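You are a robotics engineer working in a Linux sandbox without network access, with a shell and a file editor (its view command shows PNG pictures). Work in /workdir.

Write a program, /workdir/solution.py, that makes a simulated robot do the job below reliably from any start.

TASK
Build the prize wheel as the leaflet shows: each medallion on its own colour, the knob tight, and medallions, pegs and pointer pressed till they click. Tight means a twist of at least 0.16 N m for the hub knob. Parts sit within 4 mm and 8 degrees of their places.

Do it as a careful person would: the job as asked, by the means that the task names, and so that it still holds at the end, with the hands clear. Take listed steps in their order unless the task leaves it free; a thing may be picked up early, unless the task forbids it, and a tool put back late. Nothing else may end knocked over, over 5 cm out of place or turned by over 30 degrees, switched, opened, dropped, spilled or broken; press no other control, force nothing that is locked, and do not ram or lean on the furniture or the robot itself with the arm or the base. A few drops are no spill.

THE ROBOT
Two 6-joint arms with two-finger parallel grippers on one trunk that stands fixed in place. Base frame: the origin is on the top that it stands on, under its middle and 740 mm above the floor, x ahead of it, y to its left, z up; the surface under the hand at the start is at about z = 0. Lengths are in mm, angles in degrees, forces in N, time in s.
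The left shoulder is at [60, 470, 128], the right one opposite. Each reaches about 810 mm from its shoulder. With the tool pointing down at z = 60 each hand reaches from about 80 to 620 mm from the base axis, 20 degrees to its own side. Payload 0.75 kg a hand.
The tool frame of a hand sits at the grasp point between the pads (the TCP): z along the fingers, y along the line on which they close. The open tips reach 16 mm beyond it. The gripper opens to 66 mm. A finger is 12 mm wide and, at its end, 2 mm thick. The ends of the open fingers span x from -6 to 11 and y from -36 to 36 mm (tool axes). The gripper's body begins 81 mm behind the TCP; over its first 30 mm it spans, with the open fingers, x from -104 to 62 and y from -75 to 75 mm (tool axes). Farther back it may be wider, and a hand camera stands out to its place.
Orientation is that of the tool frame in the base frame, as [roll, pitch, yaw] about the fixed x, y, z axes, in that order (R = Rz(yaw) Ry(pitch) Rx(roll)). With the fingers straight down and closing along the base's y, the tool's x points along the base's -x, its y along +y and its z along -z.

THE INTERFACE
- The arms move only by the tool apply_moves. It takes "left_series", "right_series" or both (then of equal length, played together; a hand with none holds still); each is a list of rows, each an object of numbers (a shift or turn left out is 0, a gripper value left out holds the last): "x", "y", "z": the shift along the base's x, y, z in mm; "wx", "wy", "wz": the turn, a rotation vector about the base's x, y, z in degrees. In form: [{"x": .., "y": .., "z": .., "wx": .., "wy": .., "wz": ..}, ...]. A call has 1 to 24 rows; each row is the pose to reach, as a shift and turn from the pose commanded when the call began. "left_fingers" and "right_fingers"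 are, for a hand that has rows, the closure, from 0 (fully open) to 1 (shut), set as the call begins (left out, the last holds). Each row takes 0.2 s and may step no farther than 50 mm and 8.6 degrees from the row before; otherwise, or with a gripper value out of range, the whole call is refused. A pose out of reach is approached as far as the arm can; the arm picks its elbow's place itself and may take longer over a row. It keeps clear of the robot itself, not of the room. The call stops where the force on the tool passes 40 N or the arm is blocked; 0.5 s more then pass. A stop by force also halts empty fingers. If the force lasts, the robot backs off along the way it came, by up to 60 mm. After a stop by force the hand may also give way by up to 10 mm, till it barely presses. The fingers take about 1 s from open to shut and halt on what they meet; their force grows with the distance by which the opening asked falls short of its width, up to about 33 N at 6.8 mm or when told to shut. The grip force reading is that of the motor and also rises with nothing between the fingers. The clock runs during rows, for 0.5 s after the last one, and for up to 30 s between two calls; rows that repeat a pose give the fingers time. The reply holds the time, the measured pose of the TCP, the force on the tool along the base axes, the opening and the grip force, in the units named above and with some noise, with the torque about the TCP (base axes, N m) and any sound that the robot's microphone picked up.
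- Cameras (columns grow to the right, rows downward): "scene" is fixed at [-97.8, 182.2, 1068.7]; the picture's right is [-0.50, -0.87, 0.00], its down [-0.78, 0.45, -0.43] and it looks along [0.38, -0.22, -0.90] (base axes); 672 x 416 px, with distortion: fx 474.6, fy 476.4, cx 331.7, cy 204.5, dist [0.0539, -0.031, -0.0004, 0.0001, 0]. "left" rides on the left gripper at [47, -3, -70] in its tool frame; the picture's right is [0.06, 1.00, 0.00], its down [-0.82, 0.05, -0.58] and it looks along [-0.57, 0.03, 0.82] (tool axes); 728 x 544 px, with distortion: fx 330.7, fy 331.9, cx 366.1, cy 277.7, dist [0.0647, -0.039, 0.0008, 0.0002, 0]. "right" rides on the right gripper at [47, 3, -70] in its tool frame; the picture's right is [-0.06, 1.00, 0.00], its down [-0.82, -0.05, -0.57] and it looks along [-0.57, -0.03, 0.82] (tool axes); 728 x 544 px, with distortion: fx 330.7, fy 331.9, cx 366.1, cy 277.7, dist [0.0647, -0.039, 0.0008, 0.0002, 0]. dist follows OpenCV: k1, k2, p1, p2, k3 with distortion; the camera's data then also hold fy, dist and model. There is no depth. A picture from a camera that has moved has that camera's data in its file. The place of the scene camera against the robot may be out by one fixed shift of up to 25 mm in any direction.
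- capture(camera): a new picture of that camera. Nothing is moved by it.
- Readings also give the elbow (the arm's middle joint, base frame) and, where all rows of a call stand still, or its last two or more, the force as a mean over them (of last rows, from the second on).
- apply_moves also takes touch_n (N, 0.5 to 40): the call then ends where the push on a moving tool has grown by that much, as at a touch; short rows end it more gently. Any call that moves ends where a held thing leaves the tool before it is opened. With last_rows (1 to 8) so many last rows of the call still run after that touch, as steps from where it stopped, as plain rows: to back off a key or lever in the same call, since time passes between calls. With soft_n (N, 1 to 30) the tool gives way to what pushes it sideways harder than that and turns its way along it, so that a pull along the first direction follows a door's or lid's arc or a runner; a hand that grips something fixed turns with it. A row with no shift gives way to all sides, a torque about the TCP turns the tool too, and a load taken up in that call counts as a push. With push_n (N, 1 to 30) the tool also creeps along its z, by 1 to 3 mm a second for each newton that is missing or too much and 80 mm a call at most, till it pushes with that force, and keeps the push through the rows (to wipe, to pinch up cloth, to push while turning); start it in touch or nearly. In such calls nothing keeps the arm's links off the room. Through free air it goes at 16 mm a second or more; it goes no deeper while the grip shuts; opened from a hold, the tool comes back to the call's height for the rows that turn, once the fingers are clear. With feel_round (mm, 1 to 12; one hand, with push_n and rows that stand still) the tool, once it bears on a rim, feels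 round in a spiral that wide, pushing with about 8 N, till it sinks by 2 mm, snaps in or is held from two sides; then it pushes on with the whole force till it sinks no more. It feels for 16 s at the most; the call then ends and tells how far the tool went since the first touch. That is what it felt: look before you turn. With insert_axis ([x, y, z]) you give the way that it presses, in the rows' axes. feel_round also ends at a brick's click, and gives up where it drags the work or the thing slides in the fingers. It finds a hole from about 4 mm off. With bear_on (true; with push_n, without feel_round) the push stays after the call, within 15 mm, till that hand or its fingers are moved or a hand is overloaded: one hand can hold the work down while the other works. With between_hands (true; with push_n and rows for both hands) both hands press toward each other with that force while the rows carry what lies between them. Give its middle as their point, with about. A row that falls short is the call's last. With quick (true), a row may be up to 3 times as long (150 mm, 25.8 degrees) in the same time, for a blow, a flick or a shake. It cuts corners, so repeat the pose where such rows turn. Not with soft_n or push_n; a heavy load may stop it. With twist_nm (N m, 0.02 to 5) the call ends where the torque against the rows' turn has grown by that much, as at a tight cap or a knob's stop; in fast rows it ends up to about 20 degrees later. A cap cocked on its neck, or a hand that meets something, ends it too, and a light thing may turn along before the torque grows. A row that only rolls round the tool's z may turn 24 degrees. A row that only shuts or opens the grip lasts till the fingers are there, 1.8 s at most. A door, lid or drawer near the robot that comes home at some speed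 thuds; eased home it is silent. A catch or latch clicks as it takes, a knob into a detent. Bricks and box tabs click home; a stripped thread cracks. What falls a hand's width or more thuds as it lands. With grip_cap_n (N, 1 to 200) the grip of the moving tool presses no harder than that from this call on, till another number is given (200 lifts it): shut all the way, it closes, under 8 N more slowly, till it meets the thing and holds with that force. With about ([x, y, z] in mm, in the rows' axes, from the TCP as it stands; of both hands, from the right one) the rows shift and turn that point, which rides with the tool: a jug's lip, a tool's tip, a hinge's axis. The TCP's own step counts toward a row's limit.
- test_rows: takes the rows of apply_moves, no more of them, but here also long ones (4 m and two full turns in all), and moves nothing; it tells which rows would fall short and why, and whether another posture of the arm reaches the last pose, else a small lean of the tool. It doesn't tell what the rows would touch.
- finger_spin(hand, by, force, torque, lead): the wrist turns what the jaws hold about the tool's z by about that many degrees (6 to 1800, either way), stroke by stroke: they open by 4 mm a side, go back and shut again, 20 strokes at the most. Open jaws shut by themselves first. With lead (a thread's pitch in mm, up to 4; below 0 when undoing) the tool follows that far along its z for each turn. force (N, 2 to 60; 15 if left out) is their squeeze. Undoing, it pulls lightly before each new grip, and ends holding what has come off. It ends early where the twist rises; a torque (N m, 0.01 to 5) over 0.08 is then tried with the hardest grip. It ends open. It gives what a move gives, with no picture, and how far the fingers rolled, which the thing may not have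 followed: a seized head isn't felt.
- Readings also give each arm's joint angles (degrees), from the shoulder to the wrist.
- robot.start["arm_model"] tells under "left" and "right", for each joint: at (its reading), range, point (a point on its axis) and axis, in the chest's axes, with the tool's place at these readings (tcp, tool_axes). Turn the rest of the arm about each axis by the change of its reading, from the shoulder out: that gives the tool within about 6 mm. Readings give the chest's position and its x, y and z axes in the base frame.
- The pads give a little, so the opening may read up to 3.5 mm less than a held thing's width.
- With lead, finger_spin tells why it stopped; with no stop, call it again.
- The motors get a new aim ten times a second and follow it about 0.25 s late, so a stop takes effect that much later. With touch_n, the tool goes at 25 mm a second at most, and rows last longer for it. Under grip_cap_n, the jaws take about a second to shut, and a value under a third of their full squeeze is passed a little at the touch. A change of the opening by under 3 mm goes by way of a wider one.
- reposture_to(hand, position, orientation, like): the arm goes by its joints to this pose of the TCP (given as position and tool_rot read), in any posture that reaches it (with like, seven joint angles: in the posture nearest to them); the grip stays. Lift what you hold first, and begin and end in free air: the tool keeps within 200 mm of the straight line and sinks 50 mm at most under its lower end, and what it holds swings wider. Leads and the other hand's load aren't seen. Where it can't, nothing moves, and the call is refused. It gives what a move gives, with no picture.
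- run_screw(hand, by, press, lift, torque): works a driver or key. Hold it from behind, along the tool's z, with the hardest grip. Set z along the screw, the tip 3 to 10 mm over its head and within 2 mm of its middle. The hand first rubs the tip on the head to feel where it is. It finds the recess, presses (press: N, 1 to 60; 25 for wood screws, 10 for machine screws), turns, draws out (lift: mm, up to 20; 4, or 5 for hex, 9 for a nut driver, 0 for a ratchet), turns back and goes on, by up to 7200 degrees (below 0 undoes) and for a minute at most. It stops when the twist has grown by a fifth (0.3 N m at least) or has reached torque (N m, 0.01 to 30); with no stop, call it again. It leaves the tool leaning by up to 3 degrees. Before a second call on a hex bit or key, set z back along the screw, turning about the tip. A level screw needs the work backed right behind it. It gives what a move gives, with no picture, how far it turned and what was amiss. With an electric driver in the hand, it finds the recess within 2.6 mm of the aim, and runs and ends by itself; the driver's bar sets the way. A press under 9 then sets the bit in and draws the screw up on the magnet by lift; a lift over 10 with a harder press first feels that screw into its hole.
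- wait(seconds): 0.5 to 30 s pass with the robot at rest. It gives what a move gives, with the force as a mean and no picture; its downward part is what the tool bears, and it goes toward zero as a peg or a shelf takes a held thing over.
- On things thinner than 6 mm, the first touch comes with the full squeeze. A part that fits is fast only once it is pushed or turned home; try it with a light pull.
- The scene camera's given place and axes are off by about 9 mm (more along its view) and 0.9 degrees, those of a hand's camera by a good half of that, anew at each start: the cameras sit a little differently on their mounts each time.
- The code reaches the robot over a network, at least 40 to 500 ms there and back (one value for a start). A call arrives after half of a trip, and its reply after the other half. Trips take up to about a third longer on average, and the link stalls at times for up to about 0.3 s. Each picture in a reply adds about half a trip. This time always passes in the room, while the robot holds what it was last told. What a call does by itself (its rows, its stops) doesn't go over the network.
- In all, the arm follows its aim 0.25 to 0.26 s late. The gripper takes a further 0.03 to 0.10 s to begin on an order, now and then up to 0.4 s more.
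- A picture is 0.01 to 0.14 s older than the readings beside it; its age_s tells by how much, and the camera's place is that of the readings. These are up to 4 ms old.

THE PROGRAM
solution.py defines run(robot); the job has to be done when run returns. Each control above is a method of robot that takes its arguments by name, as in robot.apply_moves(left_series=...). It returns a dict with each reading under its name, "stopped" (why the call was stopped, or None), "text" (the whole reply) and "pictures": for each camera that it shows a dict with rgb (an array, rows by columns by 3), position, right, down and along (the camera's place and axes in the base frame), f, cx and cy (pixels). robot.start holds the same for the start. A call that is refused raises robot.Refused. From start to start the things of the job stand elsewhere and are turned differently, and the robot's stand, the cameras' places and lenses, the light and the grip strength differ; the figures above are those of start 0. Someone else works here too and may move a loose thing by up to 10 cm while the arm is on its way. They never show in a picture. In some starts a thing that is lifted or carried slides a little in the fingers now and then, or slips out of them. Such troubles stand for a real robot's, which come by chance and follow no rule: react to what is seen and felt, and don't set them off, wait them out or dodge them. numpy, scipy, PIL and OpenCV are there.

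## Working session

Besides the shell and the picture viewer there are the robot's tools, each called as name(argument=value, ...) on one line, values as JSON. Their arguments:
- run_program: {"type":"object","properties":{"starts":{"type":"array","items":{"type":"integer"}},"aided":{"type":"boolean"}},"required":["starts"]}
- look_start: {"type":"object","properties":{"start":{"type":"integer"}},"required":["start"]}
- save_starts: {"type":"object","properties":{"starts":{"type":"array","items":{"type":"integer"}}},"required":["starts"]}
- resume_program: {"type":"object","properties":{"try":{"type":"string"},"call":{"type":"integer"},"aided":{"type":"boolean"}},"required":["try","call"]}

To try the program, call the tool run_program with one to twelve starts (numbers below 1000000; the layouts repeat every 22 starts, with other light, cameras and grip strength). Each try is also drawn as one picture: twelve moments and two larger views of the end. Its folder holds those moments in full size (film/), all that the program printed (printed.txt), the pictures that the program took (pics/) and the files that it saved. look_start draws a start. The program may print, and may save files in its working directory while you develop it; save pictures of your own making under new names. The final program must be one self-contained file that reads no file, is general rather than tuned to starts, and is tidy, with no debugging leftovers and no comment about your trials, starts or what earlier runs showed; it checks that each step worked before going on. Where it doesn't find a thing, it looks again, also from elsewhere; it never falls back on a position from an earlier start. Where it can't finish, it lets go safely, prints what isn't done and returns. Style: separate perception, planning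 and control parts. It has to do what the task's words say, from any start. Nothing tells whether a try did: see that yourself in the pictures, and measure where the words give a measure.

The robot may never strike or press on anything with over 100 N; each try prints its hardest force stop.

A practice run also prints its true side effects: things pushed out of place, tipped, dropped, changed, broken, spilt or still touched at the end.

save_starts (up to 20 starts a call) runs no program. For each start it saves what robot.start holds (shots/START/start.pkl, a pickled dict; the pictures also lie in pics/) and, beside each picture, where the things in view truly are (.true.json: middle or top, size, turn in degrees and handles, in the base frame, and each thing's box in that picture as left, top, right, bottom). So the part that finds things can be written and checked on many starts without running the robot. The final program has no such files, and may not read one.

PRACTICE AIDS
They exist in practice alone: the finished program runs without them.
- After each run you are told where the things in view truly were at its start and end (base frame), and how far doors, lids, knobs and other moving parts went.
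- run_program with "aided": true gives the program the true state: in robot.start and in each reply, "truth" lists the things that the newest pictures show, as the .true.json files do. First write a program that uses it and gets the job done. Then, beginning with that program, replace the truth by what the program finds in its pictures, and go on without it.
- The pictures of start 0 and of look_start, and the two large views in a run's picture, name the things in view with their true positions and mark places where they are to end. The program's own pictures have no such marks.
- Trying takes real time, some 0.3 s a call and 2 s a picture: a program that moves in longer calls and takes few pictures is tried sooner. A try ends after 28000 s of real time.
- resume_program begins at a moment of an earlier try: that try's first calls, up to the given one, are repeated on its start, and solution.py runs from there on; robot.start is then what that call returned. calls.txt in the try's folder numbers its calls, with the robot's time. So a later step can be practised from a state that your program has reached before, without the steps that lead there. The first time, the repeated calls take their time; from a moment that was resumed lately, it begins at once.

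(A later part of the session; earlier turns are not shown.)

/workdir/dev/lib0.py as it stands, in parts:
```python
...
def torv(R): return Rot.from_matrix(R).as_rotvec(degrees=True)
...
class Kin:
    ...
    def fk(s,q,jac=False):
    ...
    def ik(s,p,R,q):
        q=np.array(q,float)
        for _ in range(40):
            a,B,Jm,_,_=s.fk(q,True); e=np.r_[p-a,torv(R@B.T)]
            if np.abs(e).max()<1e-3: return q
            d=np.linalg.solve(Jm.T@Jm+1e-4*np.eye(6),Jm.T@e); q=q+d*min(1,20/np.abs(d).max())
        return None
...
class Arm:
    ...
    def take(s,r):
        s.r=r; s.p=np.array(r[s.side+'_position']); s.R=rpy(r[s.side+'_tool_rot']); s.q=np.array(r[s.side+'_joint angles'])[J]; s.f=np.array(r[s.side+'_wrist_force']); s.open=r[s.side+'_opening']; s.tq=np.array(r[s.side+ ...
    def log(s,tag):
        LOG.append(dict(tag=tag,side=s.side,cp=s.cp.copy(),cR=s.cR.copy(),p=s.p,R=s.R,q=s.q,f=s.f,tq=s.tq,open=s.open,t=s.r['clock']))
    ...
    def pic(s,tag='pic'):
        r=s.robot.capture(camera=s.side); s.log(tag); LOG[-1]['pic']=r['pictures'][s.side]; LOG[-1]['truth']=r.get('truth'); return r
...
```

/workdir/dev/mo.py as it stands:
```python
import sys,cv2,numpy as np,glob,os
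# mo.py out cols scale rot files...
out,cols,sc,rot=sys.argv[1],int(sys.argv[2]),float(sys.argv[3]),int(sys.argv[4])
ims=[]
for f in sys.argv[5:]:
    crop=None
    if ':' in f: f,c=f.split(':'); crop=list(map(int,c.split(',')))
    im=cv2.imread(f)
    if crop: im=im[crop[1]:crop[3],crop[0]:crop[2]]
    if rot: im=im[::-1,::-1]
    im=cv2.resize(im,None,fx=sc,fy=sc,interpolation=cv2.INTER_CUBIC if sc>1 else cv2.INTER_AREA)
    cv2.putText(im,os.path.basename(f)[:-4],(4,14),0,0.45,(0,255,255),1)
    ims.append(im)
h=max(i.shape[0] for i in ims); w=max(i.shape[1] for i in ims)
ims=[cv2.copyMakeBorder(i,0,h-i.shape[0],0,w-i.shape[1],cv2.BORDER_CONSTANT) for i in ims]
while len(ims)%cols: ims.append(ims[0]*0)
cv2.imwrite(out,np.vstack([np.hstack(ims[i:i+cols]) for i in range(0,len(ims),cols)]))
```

View /workdir/out/a.png

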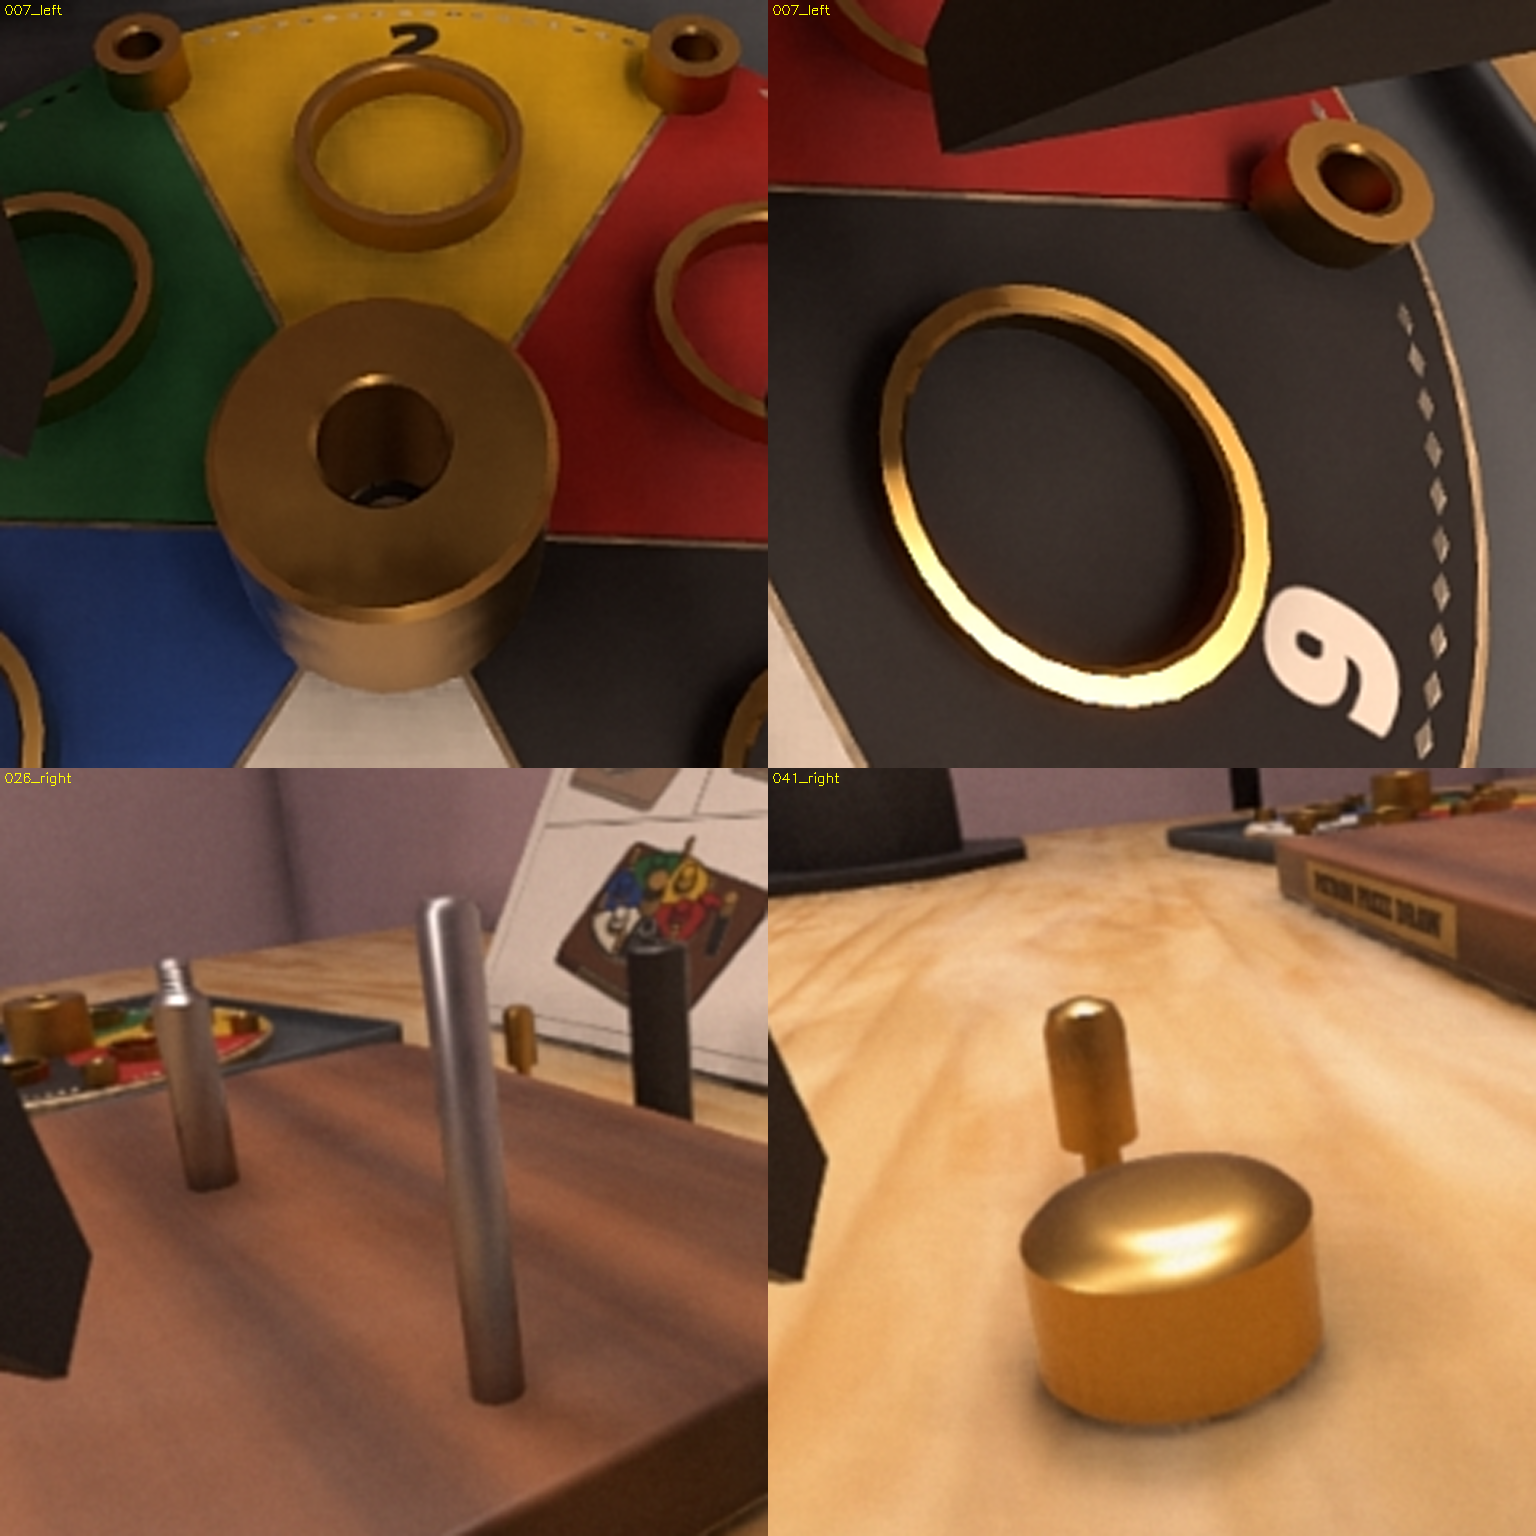

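```bash
cd /workdir; cat > dev/col1.py <<'E'
import pickle,json,cv2,numpy as np,collections
np.set_printoptions(suppress=True,precision=2,linewidth=200)
def lc(im):
    l=np.log(im.astype(np.float32)+4); return np.stack([l[...,0]-l[...,1],l[...,2]-l[...,1],l.mean(-1)],-1)
def wood(im):
    c=lc(cv2.blur(im,(5,5))[::4,::4]).reshape(-1,3)
    w=c[:,0]-c[:,1]
    m=(c[:,2]>np.percentile(c[:,2],50))&(c[:,1]<-.17)
    return np.median(c[m],0),m.mean()
S=collections.defaultdict(list)
for s in range(22):
    d=pickle.load(open(f'shots/{s}/start.pkl','rb'))
    print(s,*[wood(d['pictures'][c]['rgb'])[0] for c in ('left','right','scene')])
    im=d['pictures']['right']['rgb']; w=wood(im)[0]; L=lc(cv2.blur(im,(3,3)))
    for t in json.load(open(f'shots/{s}/pics/000_right.true.json'))['things']:
        if 'box' not in t: continue
        l,tp,r,b=t['box']
        if l<0 or tp<0 or r>727 or b>215: continue
        dx,dy=(r-l)//4,(b-tp)//4
        S[t['name']].append(np.median(L[tp+dy:b-dy,l+dx:r-dx].reshape(-1,3),0)-w)
for k,v in S.items():
    v=np.array(v); print(k,len(v),np.median(v,0),v.min(0),v.max(0))
D=pickle.load(open('runs/004_start14/log.pkl','rb'))
for l in D['log']:
    if 'pic' in l and l['side']=='right': print(wood(l['pic']['rgb'])[0],end=' ')
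E
python3 dev/col1.py; P=runs/004_start14/pics; python3 dev/mo.py out/a.png 4 .5 1 $(ls $P/*right.png | head -9 | tail -8) $(ls $P/*right.png | tail -4) $(ls $P/*left.png | head -34 | tail -8)
```

```text
0 [ 0.34 -0.44  4.8 ] [ 0.3  -0.43  5.02] [ 0.26 -0.39  4.98]
1 [ 0.33 -0.33  4.83] [ 0.24 -0.37  5.13] [ 0.26 -0.38  5.08]
2 [ 0.18 -0.35  4.89] [ 0.25 -0.37  5.02] [ 0.21 -0.35  5.05]
3 [ 0.25 -0.33  4.99] [ 0.27 -0.34  5.11] [ 0.22 -0.32  5.26]
4 [ 0.26 -0.36  4.74] [ 0.24 -0.35  5.03] [ 0.21 -0.33  4.98]
5 [ 0.21 -0.34  4.9 ] [ 0.18 -0.33  5.22] [ 0.15 -0.31  5.26]
6 [ 0.32 -0.43  4.89] [ 0.32 -0.45  5.02] [ 0.26 -0.41  5.09]
7 [ 0.23 -0.41  4.81] [ 0.21 -0.4   4.97] [ 0.23 -0.42  4.91]
8 [ 0.29 -0.39  4.66] [ 0.24 -0.38  5.07] [ 0.24 -0.34  4.99]
9 [ 0.21 -0.31  4.91] [ 0.15 -0.3   5.11] [ 0.2  -0.32  5.04]
10 [ 0.19 -0.33  4.91] [ 0.26 -0.37  5.22] [ 0.25 -0.36  4.99]
11 [ 0.27 -0.37  4.74] [ 0.2  -0.34  5.1 ] [ 0.24 -0.36  5.  ]
12 [ 0.28 -0.26  4.88] [ 0.26 -0.42  5.09] [ 0.24 -0.41  4.96]
13 [ 0.3  -0.45  4.8 ] [ 0.29 -0.45  5.03] [ 0.27 -0.42  5.01]
14 [ 0.24 -0.37  5.02] [ 0.14 -0.33  4.95] [ 0.21 -0.37  5.21]
15 [ 0.24 -0.36  4.75] [ 0.23 -0.34  5.08] [ 0.18 -0.32  4.99]
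16 [ 0.27 -0.32  4.79] [ 0.28 -0.43  5.05] [ 0.29 -0.41  5.  ]
17 [ 0.28 -0.41  5.06] [ 0.18 -0.35  5.31] [ 0.25 -0.39  5.14]
18 [ 0.27 -0.35  4.85] [ 0.22 -0.32  5.02] [ 0.23 -0.31  4.97]
19 [ 0.22 -0.35  4.82] [ 0.21 -0.36  5.14] [ 0.59 -0.59  4.94]
20 [ 0.34 -0.45  4.7 ] [ 0.27 -0.41  5.08] [ 0.24 -0.37  4.98]
21 [ 0.27 -0.35  4.93] [ 0.28 -0.4   4.94] [ 0.2  -0.33  5.21]
yellow medallion 4 [-0.06 -0.63 -0.02] [-0.17 -0.7  -0.06] [-0.04 -0.48  0.1 ]
blue medallion 6 [-0.61  0.95 -0.43] [-0.64  0.93 -0.56] [-0.56  1.02 -0.35]
long spacer 5 [-0.12  0.32 -1.36] [-0.15  0.06 -1.75] [ 0.03  0.35 -1.1 ]
red medallion 6 [ 0.87  0.26 -0.54] [ 0.74  0.22 -0.62] [ 1.01  0.27 -0.34]
brass peg 41 [ 0.01 -0.25 -0.53] [-0.09 -0.87 -1.31] [ 0.3  -0.05  0.07]
nylon bearing 5 [-0.2   0.33  0.41] [-0.29  0.3   0.32] [-0.16  0.37  0.48]
white medallion 6 [-0.19  0.31  0.42] [-0.23  0.29  0.33] [-0.16  0.34  0.48]
black medallion 7 [-0.09  0.29 -1.01] [-0.14  0.26 -1.11] [-0.04  0.31 -0.77]
green medallion 4 [-0.87 -0.14 -0.63] [-0.91 -0.17 -0.74] [-0.83 -0.13 -0.56]
hub knob 8 [ 0.04 -0.28 -0.19] [-0.17 -0.37 -0.49] [ 0.18 -0.02  0.3 ]
[ 0.16 -0.31  4.9 ] [ 0.13 -0.3   5.04] [ 0.18 -0.31  4.87] [ 0.17 -0.33  4.92] [ 0.14 -0.3   4.95] [ 0.12 -0.31  4.96] [ 0.18 -0.33  4.89] [ 0.17 -0.32  4.88] [ 0.16 -0.31  4.99] [ 0.12 -0.28  5.  ] [ 0.12 -0.31  5.  ] [ 0.15 -0.31  4.92] [ 0.11 -0.29  5.07] [ 0.14 -0.31  5.07] [ 0.13 -0.31  5.03] [ 0.17 -0.33  4.96] [ 0.15 -0.31  4.89] [ 0.18 -0.33  4.87] [ 0.19 -0.31  4.8 ] [ 0.14 -0.32  4.92] [ 0.15 -0.32  4.95] [ 0.11 -0.29  5.04] [ 0.17 -0.32  4.9 ] [ 0.1  -0.29  5.1 ] [ 0.24 -0.32  4.67] [ 0.18 -0.32  4.81] [ 0.14 -0.31  4.98] [ 0.15 -0.31  4.99] [ 0.18 -0.29  4.84] [ 0.18 -0.29  4.95] [ 0.18 -0.29  4.9 ] [ 0.22 -0.31  4.7 ] [ 0.18 -0.3   4.9 ] 
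```

View /workdir/out/a.png

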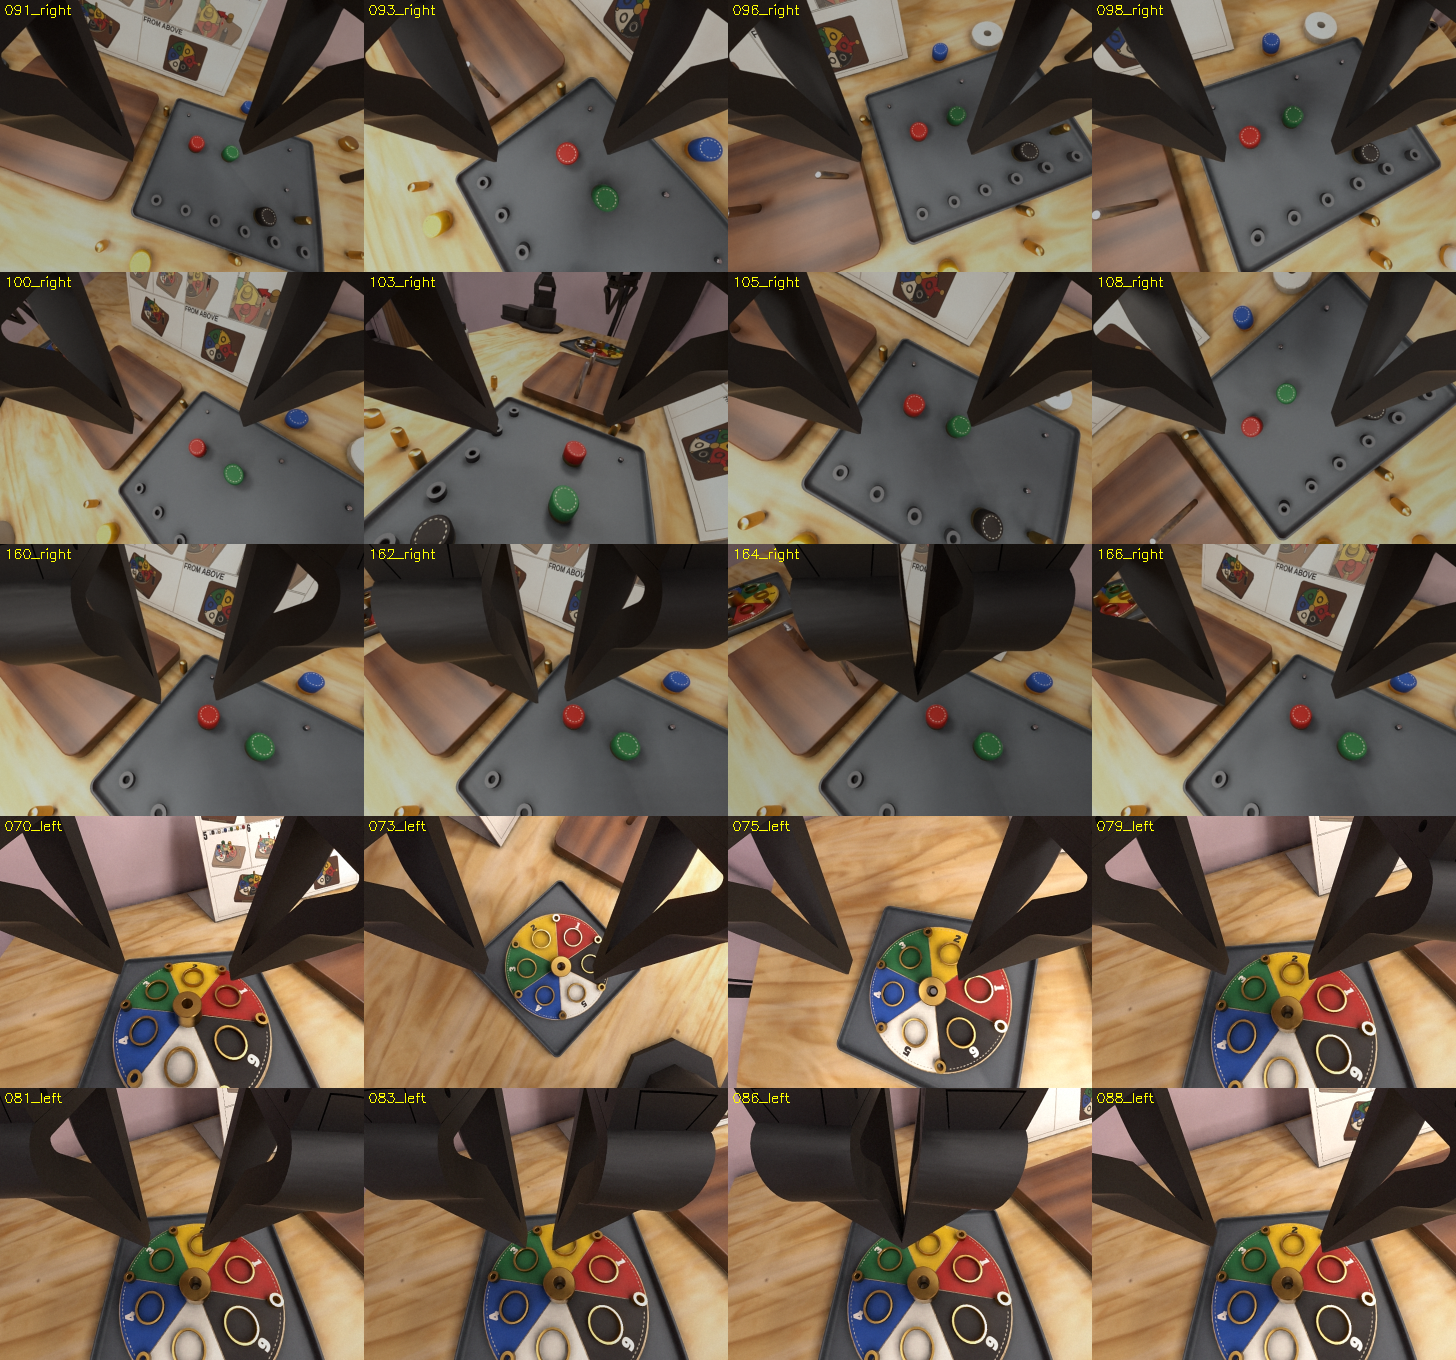

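```bash
cd /workdir; cat > dev/vis0.py <<'E'
import sys; sys.path.insert(0,'dev')
from lib0 import *
from scipy.optimize import least_squares
def T(R=np.eye(3),p=(0,0,0)):
    M=np.eye(4); M[:3,:3]=R; M[:3,3]=p; return M
def inv(M): return T(M[:3,:3].T,-M[:3,:3].T@M[:3,3])
def rod(v): return cv2.Rodrigues(np.radians(np.array(v,float)))[0]
def ex(v): return T(rod(v[3:6]),v[:3])
def lg(M): return np.r_[M[:3,3],torv(M[:3,:3])]
def ap(M,P): return P@M[:3,:3].T+M[:3,3]
class View:
    def __init__(s,pic):
        s.K=np.array([[pic['f'],0,pic['cx']],[0,pic['fy'],pic['cy']],[0,0,1]])
        h,w=pic['rgb'].shape[:2]
        mx,my=cv2.initUndistortRectifyMap(s.K,np.array(pic['dist']),None,s.K,(w,h),cv2.CV_32FC1)
        s.rgb=cv2.remap(pic['rgb'],mx,my,cv2.INTER_CUBIC,borderMode=cv2.BORDER_REPLICATE)
        s.ok=(mx>2)&(my>2)&(mx<w-3)&(my<h-3)
        s.g=cv2.GaussianBlur(np.sqrt(s.rgb.astype(np.float32)+8),(0,0),.7)
        u,_,v=np.linalg.svd(np.array([pic['right'],pic['down'],pic['along']]).T)
        s.T=T(u@v,pic['position'])
    def proj(s,P): return P[...,:2]/np.maximum(P[...,2:],1)*[s.K[0,0],s.K[1,1]]+s.K[:2,2]
    def ray(s,uv):
        uv=np.array(uv,float); return np.concatenate([(uv-s.K[:2,2])/[s.K[0,0],s.K[1,1]],np.ones(uv.shape[:-1]+(1,))],-1)
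    def samp(s,im,uv): return cv2.remap(im,uv[...,0].astype(np.float32),uv[...,1].astype(np.float32),cv2.INTER_LINEAR)
    def edges(s,P,Tn,reach,ok=None):
        uv=s.proj(P); t=s.proj(P+.1*Tn)-uv; t/=np.linalg.norm(t,axis=1)[:,None]+1e-9; n=t[:,::-1]*[1,-1]
        k=np.arange(-reach-1,reach+1.01,.5)
        G=uv[:,None]+n[:,None]*k[None,:,None]
        pr=sum(s.samp(s.g,G+t[:,None]*d) for d in (-1,0,1))/3
        good=s.samp((s.ok if ok is None else ok).astype(np.float32),G).min(1)>.99
        g=np.linalg.norm(pr[:,2:]-pr[:,:-2],axis=2); k=k[1:-1]
        pk=(g[:,1:-1]>=g[:,2:])&(g[:,1:-1]>g[:,:-2])
        sc=pk*g[:,1:-1]*np.exp(-(k[1:-1]/reach)**2)
        i=sc.argmax(1)+1; r=np.arange(len(i)); a,b,c=g[r,i-1],g[r,i],g[r,i+1]
        d=k[i]+.25*(a-c)/np.minimum(a-2*b+c,-1e-6)*(sc.max(1)>0)
        w=np.clip((b-.12)/.5,0,1)*good*(sc.max(1)>0)*(P[:,2]>20)
        return uv+n*d[:,None],n,w
def circle(c,r,z,n):
    a=np.arange(n)*2*np.pi/n; o=np.c_[np.cos(a),np.sin(a),0*a]
    return o*r+[c[0],c[1],z],np.c_[-o[:,1],o[:,0],0*a],o
def hidden(P,eye,cyl):
    h=np.zeros(len(P),bool); d=eye-P
    for x,y,r,z in cyl:
        tm=np.clip((z-P[:,2])/d[:,2],0,1); e=np.array([x,y])-P[:,:2]
        t=np.clip((e*d[:,:2]).sum(1)/(d[:,:2]**2).sum(1),0,tm)
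        h|=(np.linalg.norm(e-d[:,:2]*t[:,None],axis=1)<r)&(tm>0)
    return h
def pol(r,a): return r*np.array([np.cos(np.radians(a)),np.sin(np.radians(a))])
G0=dict(face=8,rim=90.5,rr=52,ri=14.2,ro=16.5,rh=5,sr=84,si=3.5,so=7,sh=8,hr=17,hi=6.5,hh=24)
def wheel(g,eye,fine=True):
    P=[];Tn=[];V=[];ID=[]; f=g['face']
    def add(p,t,v,i): P.append(p);Tn.append(t);V.append(v&np.ones(len(p),bool));ID.append(np.full(len(p),i))
    for k in range(6):
        d=np.r_[pol(1,30+60*k),0]; add(np.linspace(22,73,18)[:,None]*d+[0,0,f],np.tile(d,(18,1)),True,0)
    p,t,o=circle((0,0),g['rim'],f,120); add(p,t,np.abs(np.arange(120)*3%60-30)>7,1)
    if fine:
        for c,ri,ro,h,n,i in [(pol(g['rr'],60*k),g['ri'],g['ro'],g['rh'],24,2) for k in range(6)]+[(pol(g['sr'],30+60*k),g['si'],g['so'],g['sh'],16,4) for k in range(6)]+[((0,0),g['hi'],g['hr'],g['hh'],36,6)]:
            p,t,o=circle(c,ro,f+h,n); add(p,t,((eye-p)*o).sum(1)<0,i)
            p,t,o=circle(c,ri,f+h,n); add(p,t,(((eye-p)*o).sum(1)>0)|(i>2),i+1)
    P,Tn,V,ID=map(np.concatenate,(P,Tn,V,ID))
    V&=~hidden(P,eye,[(0,0,19,f+22)]+[(*pol(84,30+60*k),8.5,f+6) for k in range(6)])
    return P,Tn,V,ID
def fingermask(v):
    d=(cv2.blur(v.rgb,(3,3)).max(2)<70).astype(np.uint8); d=cv2.morphologyEx(d,cv2.MORPH_OPEN,np.ones((9,9),np.uint8)); d[:170]=0
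    n,l=cv2.connectedComponents(d); keep=np.unique(l[-20]); m=np.isin(l,keep[keep>0])
    return cv2.dilate(m.astype(np.uint8),np.ones((7,7),np.uint8))>0
def fit(v,M,model,reaches,ok=None):
    for reach in reaches:
        P,Tn,V,ID=model(inv(M)[:3,3],reach)
        uv,n,w=v.edges(ap(M,P),Tn@M[:3,:3].T,reach,ok); w=w*V
        for _ in range(4):
            f=lambda x:((v.proj(ap(M@ex(x),P))-uv)*n).sum(1)
            r=f(np.zeros(6)); Jm=np.array([(f(np.eye(6)[i]*.01)-r)/.01 for i in range(6)]).T
            ww=w/(1+(r/(.25*reach))**2)**2
            M=M@ex(-np.linalg.solve(Jm.T@(Jm*ww[:,None])+np.eye(6)*.01*reach**2,Jm.T@(ww*r)))
    return M,(uv,n,w,r,V,ID)
def draw(v,Ps,sc=2,im=None,col=(0,255,255)):
    if im is None: im=cv2.resize(v.rgb[:,:,::-1],None,fx=sc,fy=sc,interpolation=cv2.INTER_CUBIC)
    for u in v.proj(Ps):
        if abs(u).max()<2000: cv2.circle(im,tuple(np.round(((u+.5)*sc-.5)*8).astype(int).tolist()),8,col,-1,cv2.LINE_AA,3)
    return im
def coarse_wheel(v,z):
    xs=np.arange(100,560,2.);ys=np.arange(150,600,2.)
    Gd=np.stack(np.meshgrid(xs,ys,[z]),-1)[:,:,0]
    im=v.samp(v.rgb,v.proj(ap(inv(v.T),Gd))).astype(np.float32); l=np.log(im+8)
    a,b=l[...,0]-l[...,1],l[...,2]-l[...,1]
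    F=np.stack([(a>.7)&(b>-.3),(a<-.3)&(b<-.1),(b>.35)&(a<0)],-1).astype(np.float32)
    y,x=np.mgrid[-55:56,-55:56]*2.; r=np.hypot(x,y); an=np.degrees(np.arctan2(y,x)); best=(0,)
    for yaw in range(-120,-40,5):
        t=np.stack([(abs((an-yaw-k+180)%360-180)<30)&(r<90)&(r>17) for k in (0,120,180)],-1).astype(np.float32)*1.5-.5
        s=cv2.matchTemplate(F,t,cv2.TM_CCORR); _,m,_,loc=cv2.minMaxLoc(s)
        if m>best[0]: best=(m,xs[loc[0]+55],ys[loc[1]+55],yaw)
    return T(rod([0,0,best[3]]),[best[1],best[2],z-8])
E
cat > dev/an2.py <<'E'
import sys; sys.path.insert(0,'dev')
from vis0 import *
D=pickle.load(open('runs/004_start5/log.pkl','rb')); ims=[]
for l in [l for l in D['log'] if l['tag']=='pic' and l['side']=='left'][:6]:
    v=View(l['pic']); M=inv(v.T)@coarse_wheel(v,12)
    M,o=fit(v,M,lambda e,r:wheel(G0,e,False),[14,10,8,5,3],v.ok&~fingermask(v))
    print(lg(v.T@M))
    P,_,V,_=wheel(G0,inv(M)[:3,3]); c=(v.proj(M[:3,3])*2).astype(int)
    ims.append(cv2.getRectSubPix(draw(v,ap(M,P[V])),(600,600),tuple(map(float,c))))
cv2.imwrite('out/a.png',np.vstack([np.hstack(ims[:3]),np.hstack(ims[3:])]))
E
python3 dev/an2.py
```

```text
[325.75 388.78   4.95  -1.45  -2.49 -70.24]
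[325.63 389.49   7.    -0.59  -2.27 -70.32]
[324.34 389.13   6.1   -0.57  -1.92 -70.33]
[317.92 394.64   2.21  -0.37   0.92 -69.63]
[314.57 392.8   -2.45  -1.24   2.14 -70.05]
[319.24 393.39  -2.25  -2.68   0.34 -70.16]
```

View /workdir/out/a.png

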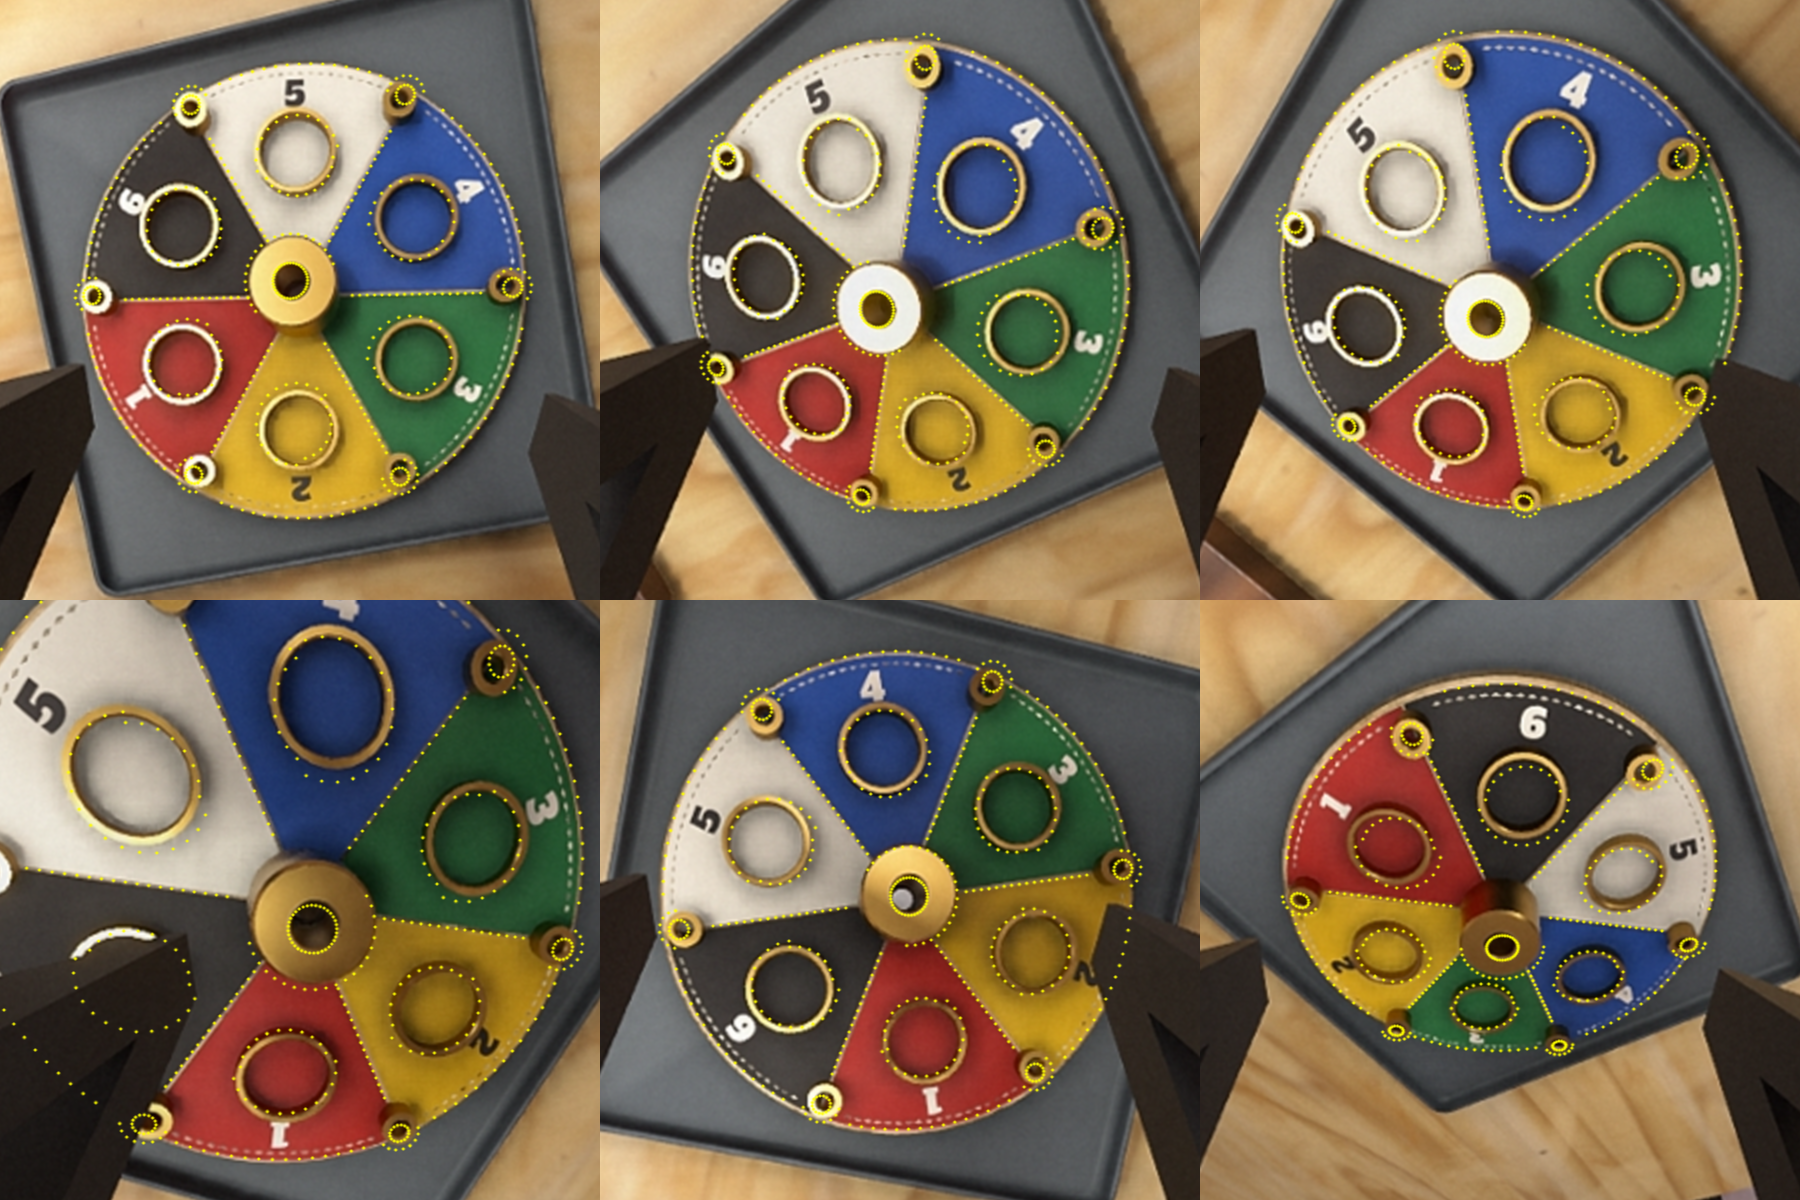

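```bash
cd /workdir; python3 - <<'E'
s=open('dev/vis0.py').read()
s=s.replace("""p,t,o=circle((0,0),g['rim'],f,120); add(p,t,np.abs(np.arange(120)*3%60-30)>7,1)""","""p,t,o=circle((0,0),92,f-.5,120); far=((eye-p)*o).sum(1)<0; add(p,t,far,1)
    p,t,o=circle((0,0),92,.5,120); add(p,t,~far,8)""").replace("rr=52","rr=55").replace("sr=84","sr=83")
open('dev/vis0.py','w').write(s)
E
cat > dev/an3.py <<'E'
import sys; sys.path.insert(0,'dev')
from vis0 import *
S=[]
for s in (0,5,14):
    D=pickle.load(open(f'runs/004_start{s}/log.pkl','rb'))
    for i,l in enumerate(D['log']):
        if 'pic' in l and l['side']=='left':
            v=View(l.pop('pic')); M=inv(v.T)@coarse_wheel(v,12); v.ok&=~fingermask(v)
            M,o=fit(v,M,lambda e,r:wheel(G0,e,False),[14,10,8,5,3]); v.g=v.g.astype(np.float16); v.rgb=None
            S.append(dict(s=s,i=i,l=l,v=v,M=M))
    del D
g=dict(G0); keys=[k for k in g if k!='rim']
for reach in (4,3,3,2,2,2):
    H=np.eye(len(keys))*1e-3; b=np.zeros(len(keys))
    for e in S:
        v=e['v']; v.g=v.g.astype(np.float32)
        M,(uv,n,w,r,V,ID)=fit(v,e['M'],lambda ey,r:wheel(g,ey),[reach]); e['M']=M; eye=inv(M)[:3,3]; v.g=v.g.astype(np.float16)
        f=lambda x,gg:((v.proj(ap(M@ex(x),wheel(gg,eye)[0]))-uv)*n).sum(1)
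        r=f(np.zeros(6),g); ww=w/(1+(r/(.25*reach))**2)**2; e['q']=(ww.sum(),w.sum())
        if e['l']['tag']!='pic': continue
        A=np.array([(f(np.eye(6)[i]*.01,g)-r)/.01 for i in range(6)]).T
        B=np.array([(f(np.zeros(6),{**g,k:g[k]+.01})-r)/.01 for k in keys]).T
        sw=np.sqrt(ww)[:,None]; A*=sw; B*=sw; Pj=lambda X:X-A@np.linalg.lstsq(A,X,rcond=None)[0]
        B=Pj(B); H+=B.T@B; b+=B.T@(r*sw[:,0])
    d=-np.linalg.solve(H,b)*1.5
    for k,x in zip(keys,d): g[k]+=x
    print({k:round(float(x),2) for k,x in g.items()})
pickle.dump([dict(s=e['s'],i=e['i'],l=e['l'],T=e['v'].T,M=e['M'],q=e['q']) for e in S],open('out/wposes.pkl','wb'))
print(np.array([e['q'][0]/e['q'][1] for e in S]))
E
time python3 dev/an3.py
cat > dev/an4.py <<'E'
import sys; sys.path.insert(0,'dev')
from vis0 import *
S=pickle.load(open('out/wposes.pkl','rb'))
import json
for s in (0,5,14):
    st=pickle.load(open(f'shots/{s}/start.pkl','rb')); K=Kin(st['arm_model']['left'])
    w=[t for t in json.load(open(f'shots/{s}/pics/000_scene.true.json'))['things'] if t['name']=='prize wheel'][0]
    W=T(rod([0,0,w['yaw']]),w['centre'][:2]+[4])
    E=[e for e in S if e['s']==s and e['l']['tag']=='pic']
    for e in S:
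        if e['s']==s: e['qm']=K.ik(e['l']['p'],e['l']['R'],e['l']['q']); e['X']=inv(T(e['l']['R'],e['l']['p']))@e['T']
    X0=E[0]['X']
    def err(x,e):
        p,R=K.fk(e['qm']+x[6:12]); return lg(inv(T(R,p))@W@ex(x[12:18])@inv(e['M'])@inv(X0@ex(x[:6])))
    def res(x): return np.r_[np.concatenate([err(x,e)*[1,1,1,3,3,3] for e in E]),x[:12]/10,x[12:18]/[.3,.3,.3,.01,.01,.3]]
    o=least_squares(res,np.zeros(18),loss='soft_l1'); x=o.x
    print(s,'mount',x[:6],'joints',x[6:12],x[12:]); r=np.array([err(x,e) for e in E]); print(' rms',r.std(0))
    for e in S:
        if e['s']==s and (e['l']['tag']!='pic' or s==5):
            Tt=W@ex(x[12:18])@inv(e['M'])@inv(X0@ex(x[:6]))
            if s==5: print(e['l']['tag'],e['qm'].round(0),K.ik(Tt[:3,3],Tt[:3,:3],e['qm'])-e['qm'],err(x,e)[:3])
E
python3 dev/an4.py
```

```text
{'face': 6.47, 'rim': 90.5, 'rr': 55.2, 'ri': 14.08, 'ro': 16.56, 'rh': 4.29, 'sr': 82.86, 'si': 3.44, 'so': 6.74, 'sh': 8.2, 'hr': 16.67, 'hi': 6.61, 'hh': 23.62}
{'face': 4.54, 'rim': 90.5, 'rr': 55.18, 'ri': 13.94, 'ro': 16.6, 'rh': 3.83, 'sr': 82.59, 'si': 3.42, 'so': 6.62, 'sh': 8.84, 'hr': 16.49, 'hi': 6.64, 'hh': 24.2}
{'face': 3.23, 'rim': 90.5, 'rr': 55.17, 'ri': 13.89, 'ro': 16.6, 'rh': 3.42, 'sr': 82.46, 'si': 3.43, 'so': 6.54, 'sh': 9.3, 'hr': 16.38, 'hi': 6.69, 'hh': 24.61}
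{'face': 2.37, 'rim': 90.5, 'rr': 55.15, 'ri': 13.86, 'ro': 16.61, 'rh': 3.31, 'sr': 82.37, 'si': 3.44, 'so': 6.53, 'sh': 9.58, 'hr': 16.33, 'hi': 6.71, 'hh': 24.86}
{'face': 1.95, 'rim': 90.5, 'rr': 55.16, 'ri': 13.85, 'ro': 16.62, 'rh': 3.19, 'sr': 82.34, 'si': 3.45, 'so': 6.52, 'sh': 9.76, 'hr': 16.32, 'hi': 6.72, 'hh': 24.98}
{'face': 1.61, 'rim': 90.5, 'rr': 55.16, 'ri': 13.84, 'ro': 16.63, 'rh': 3.08, 'sr': 82.31, 'si': 3.46, 'so': 6.52, 'sh': 9.95, 'hr': 16.31, 'hi': 6.72, 'hh': 25.06}
[0.54 0.48 0.38 0.43 0.34 0.3  0.32 0.43 0.35 0.41 0.3  0.4  0.52 0.45 0.41 0.46 0.37 0.57 0.41 0.37 0.46 0.38 0.34 0.27 0.26 0.52 0.37 0.47 0.38 0.39 0.38 0.39 0.36 0.32 0.33 0.29 0.34 0.33 0.31
 0.36 0.34 0.34 0.37 0.31 0.34 0.36 0.29 0.31 0.42 0.34 0.33 0.45 0.48 0.5  0.38 0.4  0.37 0.27 0.31 0.42 0.48 0.44 0.35 0.35 0.52 0.46 0.42 0.44 0.36 0.55 0.38 0.35 0.46 0.41 0.37 0.42 0.28 0.48
 0.35 0.35 0.35 0.4  0.41 0.34 0.33 0.32 0.35 0.35 0.34 0.36 0.37 0.35 0.36 0.37 0.28 0.35 0.33 0.35 0.33 0.36 0.35 0.32 0.47 0.46 0.44 0.41 0.47 0.29 0.3  0.31 0.45 0.46 0.46 0.39 0.28 0.55 0.44
 0.37 0.44 0.35 0.54 0.37 0.47 0.43 0.44 0.45 0.33 0.22 0.51 0.36 0.37 0.36 0.36 0.37 0.35 0.37 0.33 0.36 0.33 0.34 0.37 0.41 0.36 0.35 0.31 0.31 0.28 0.34 0.35 0.32 0.31 0.39 0.3 ]
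0 mount [ -9.72   6.88  -4.86  -0.46   8.73 -13.29] joints [  2.06  -0.45   2.07  -3.35  -3.2  -13.61] [ 0.41  0.3   0.44 -0.    0.   -0.44]
 rms [2.71 2.24 1.73 0.81 0.9  0.64]
5 mount [-2.04  1.95 -6.87 -0.26  2.59 -4.82] joints [ 0.78  0.46  0.91 -1.96 -0.84 -1.69] [ 0.05  0.07  0.36 -0.    0.   -0.03]
 rms [2.07 2.44 1.34 0.81 0.89 0.56]
pic [  7.  16.  79.   6. 115.  -8.] [ 0.71  2.37 -1.1  -1.96  1.16 -2.09] [-3.22  1.16 -0.87]
pic [  0.  -1.  99.   6. 100. -34.] [ 0.1   0.83  0.91 -1.5  -0.68 -2.93] [0.73 1.88 1.43]
pic [  6.  -7. 105.   3.  95. -49.] [ 0.87  0.45  1.16 -1.92 -1.   -1.78] [-0.28 -0.57  1.29]
pic [ 26. -16. 126. -17.  70. -29.] [ 1.56 -0.57  2.15 -3.35 -2.06  0.82] [ 0.85 -0.51  0.27]
pic [ 37.  -4. 109. -20.  97. -42.] [ 1.86 -0.56  1.93 -2.63 -1.07  0.57] [ 0.79 -4.   -0.95]
pic [ 48. -14. 113. -12.  86. 104.] [ 2.1   0.58  1.28 -3.17 -0.82  0.36] [2.28 0.53 0.75]
pic [ 29. -15. 127. -11.  70.  30.] [ 1.01  0.12  1.03 -2.4  -1.24 -1.37] [-1.14  0.05 -1.1 ]
pic [  9.  -1. 115.   5.  84.  43.] [ 1.44 -0.4   1.24 -2.39 -1.33 -0.98] [ 1.69 -0.76 -1.93]
pic [  9.   8.  93.  11. 104.  50.] [ 0.62  2.   -0.67 -1.77  0.78 -1.97] [-2.07 -1.74 -1.1 ]
pic [ -3.  -4.  98.  13. 106.  20.] [ 0.39  0.63  1.07 -1.77 -0.56 -2.63] [0.17 1.51 0.99]
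pic [ 22. -30. 126. -12.  77. -59.] [ 0.    0.93  0.84 -1.65 -1.14 -2.06] [0.94 1.47 2.13]
pic [  6.   8. 103.  13.  91.  57.] [ 0.79  1.72 -0.59 -1.78  0.58 -1.84] [-0.65 -2.7  -1.55]
pic [ 46. -13. 116. -12.  87.  88.] [ 2.09  0.88  1.12 -3.13 -0.77  0.33] [ 2.05 -0.98  1.13]
pic [  5.  -3. 104.   2.  94. -72.] [ 1.06  0.31  1.39 -1.98 -1.22 -1.49] [-1.13 -0.89  1.83]
pic [ 22.  -7. 104. -10.  99. -21.] [ 1.4  -0.83  2.06 -2.38 -1.38 -0.46] [ 3.34 -2.75  0.16]
pic [ 13.   3. 109.   2.  81. -35.] [ 0.58  2.03 -0.57 -1.64  0.35 -2.13] [-3.09  2.24  0.77]
pic [ 33.  -9. 111. -15.  94. -30.] [ 0.95 -1.2   2.19 -2.13 -1.67 -0.74] [ 3.67 -2.4  -0.07]
pic [ 28.  -6. 112. -10.  85.  -0.] [ 0.4   0.59  0.4  -1.8  -0.53 -1.9 ] [-0.71  1.69 -1.53]
pic [ -3. -11. 105.   5.  94. -94.] [ 1.17  0.03  1.59 -2.08 -1.2  -1.44] [-1.53 -1.78  1.75]
pic [ 7.  4. 99.  6. 99. 34.] [ 0.32  0.87  0.74 -1.6  -0.63 -2.31] [-1.35  0.55  0.81]
pic [ 16.  -6. 115.  -5.  82. -78.] [ 0.11  0.25  1.28 -1.38 -1.44 -2.3 ] [0.92 0.15 1.41]
pic [  2. -18. 113.  13.  88.  29.] [ 1.   -1.11  2.25 -1.97 -1.75 -2.09] [4.26 1.36 0.54]
pic [ 26.   1. 105. -11.  92. -58.] [ 0.05  2.02 -0.87 -1.5   0.66 -2.67] [ 0.46  4.05 -0.8 ]
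pic [11. -6. 98. 11. 97. 76.] [-1.64 -1.68  2.63 -0.39 -1.28 -4.69] [-3.9   8.97 -3.26]
pic [ 39.  -1. 113. -22.  90. -32.] [ 1.97  1.3   0.78 -3.01 -0.29  0.73] [-2.68 -0.77 -0.33]
pic [ 13. -32. 136.   2.  63.  -7.] [ 1.66 -0.09  1.05 -2.68 -1.   -0.44] [-0.29 -1.26 -1.48]
pic [ 18.   9.  88. -12. 111. -52.] [ 0.95  2.16 -0.85 -2.22  0.98 -1.75] [-2.1   1.94 -1.71]
pic [ 13.   3. 102.   1.  98.  11.] [ 0.95 -0.18  1.49 -2.09 -1.32 -1.49] [ 1.58 -0.16  0.23]
fing [ 15. -13. 120.  -0.  74.  -5.] [ 0.97  0.48  0.7  -2.16 -0.89 -1.45] [-1.29 -0.04 -1.  ]
fing [ 15. -13. 120.  -0.  74.  -5.] [ 0.99  0.42  0.77 -2.17 -0.95 -1.38] [-1.15 -0.15 -0.9 ]
fing [ 15. -13. 120.  -0.  74.  -5.] [ 0.83  0.48  0.7  -2.04 -0.88 -1.66] [-1.19  0.2  -0.95]
fing [ 15. -13. 120.  -0.  74.  -5.] [ 0.81  0.09  1.03 -2.01 -1.11 -1.68] [-0.21  0.09 -1.14]
fing [ 15. -13. 120.  -0.  74.  -5.] [ 0.93 -0.77  1.67 -2.12 -1.62 -1.38] [ 1.45 -0.33 -1.96]
back0 [ 15.  -9. 128.   0.  61.  -5.] [ 1.5   0.75  0.68 -2.66 -1.44 -0.67] [-3.55 -0.88  0.19]
back0 [ 14.  -9. 128.   0.  61.  -6.] [ 1.08  0.86  0.66 -2.2  -1.54 -1.22] [-3.78 -0.26  0.69]
back0 [ 15.  -9. 128.   0.  61.  -5.] [ 1.27  0.75  0.68 -2.45 -1.42 -0.97] [-3.39 -0.43  0.23]
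back1 [ 15.  -9. 128.   0.  61.  -5.] [ 1.31  0.79  0.74 -2.48 -1.64 -0.96] [-3.74 -0.52  0.73]
back1 [ 15.  -9. 128.   0.  61.  -6.] [ 1.25  0.72  0.69 -2.4  -1.43 -0.98] [-3.37 -0.46  0.19]
back1 [ 15.  -8. 128.   0.  62.  -6.] [ 1.29  0.76  0.76 -2.48 -1.65 -0.94] [-3.66 -0.42  0.67]
back2 [ 15.  -9. 130.  -0.  61.  -5.] [ 1.27  0.92  0.62 -2.44 -1.42 -0.99] [-3.59 -0.35  0.76]
back2 [ 15.  -9. 127.  -0.  62.  -6.] [ 0.98  0.69  0.54 -2.17 -1.13 -1.39] [-3.12  0.09 -0.59]
back2 [ 15.  -9. 130.  -0.  61.  -6.] [ 1.31  0.83  0.75 -2.45 -1.58 -1.  ] [-3.5  -0.53  0.89]
back3 [ 15.  -9. 129.   3.  61.  -6.] [ 1.2   0.82  0.71 -2.13 -1.6  -1.32] [-3.71 -1.01  0.81]
back3 [ 15.  -9. 129.  -3.  61.  -5.] [ 0.64  0.41  1.05 -1.95 -1.99 -1.74] [-3.02  0.93  0.45]
back3 [ 15.  -9. 129.   3.  61.  -5.] [ 1.06  0.85  0.65 -1.92 -1.49 -1.57] [-3.69 -1.01  0.66]
back4 [ 15.  -9. 129.  -0.  64.  -5.] [ 1.48  0.52  0.91 -2.63 -1.5  -0.62] [-2.53 -0.79  0.19]
back4 [ 15.  -9. 129.   0.  59.  -5.] [ 1.37  0.96  0.14 -2.68 -0.71 -0.64] [-4.04 -0.21 -1.03]
back4 [ 15.  -9. 129.   0.  65.  -5.] [ 1.26  0.8   0.64 -2.38 -1.31 -0.99] [-3.22 -0.48  0.21]
back5 [ 15.  -9. 129.  -0.  61.  -2.] [ 1.36  0.81  0.68 -2.5  -1.52 -0.77] [-3.68 -0.89  0.53]
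back5 [ 15.  -9. 129.  -0.  61.  -9.] [ 1.18  0.79  0.73 -2.31 -1.62 -1.14] [-3.76 -0.16  0.65]
back5 [ 15.  -9. 128.  -0.  62.  -2.] [ 1.27  0.68  0.83 -2.43 -1.68 -0.98] [-3.37 -0.7   0.61]
14 mount [-19.77   3.88  -7.45  -0.31  10.59 -14.78] joints [  2.93   0.6    0.8   -6.53  -1.56 -16.62] [-0.09 -0.08  0.14 -0.   -0.   -0.71]
 rms [11.92  4.23  6.09  1.67  3.84  0.98]
real	0m55.401s
user	1m22.603s
sys	0m0.870s
```

```bash
cd /workdir; cat > dev/an5.py <<'E'
import sys; sys.path.insert(0,'dev')
from vis0 import *
S=pickle.load(open('out/wposes.pkl','rb'))
g={'face': 1.61, 'rim': 90.5, 'rr': 55.16, 'ri': 13.84, 'ro': 16.63, 'rh': 3.08, 'sr': 82.31, 'si': 3.46, 'so': 6.52, 'sh': 9.95, 'hr': 16.31, 'hi': 6.72, 'hh': 25.06}
D=pickle.load(open('runs/004_start5/log.pkl','rb'))
e=[e for e in S if e['s']==5][-1]
v=View(D['log'][e['i']]['pic']); M=e['M']
P,_,V,_=wheel(g,inv(M)[:3,3])
cv2.imwrite('out/a.png',draw(v,ap(M,P[V]),3.4)[:1150,350:2150][::-1,::-1])
E
python3 dev/an5.py
```

```text
(no output)
```

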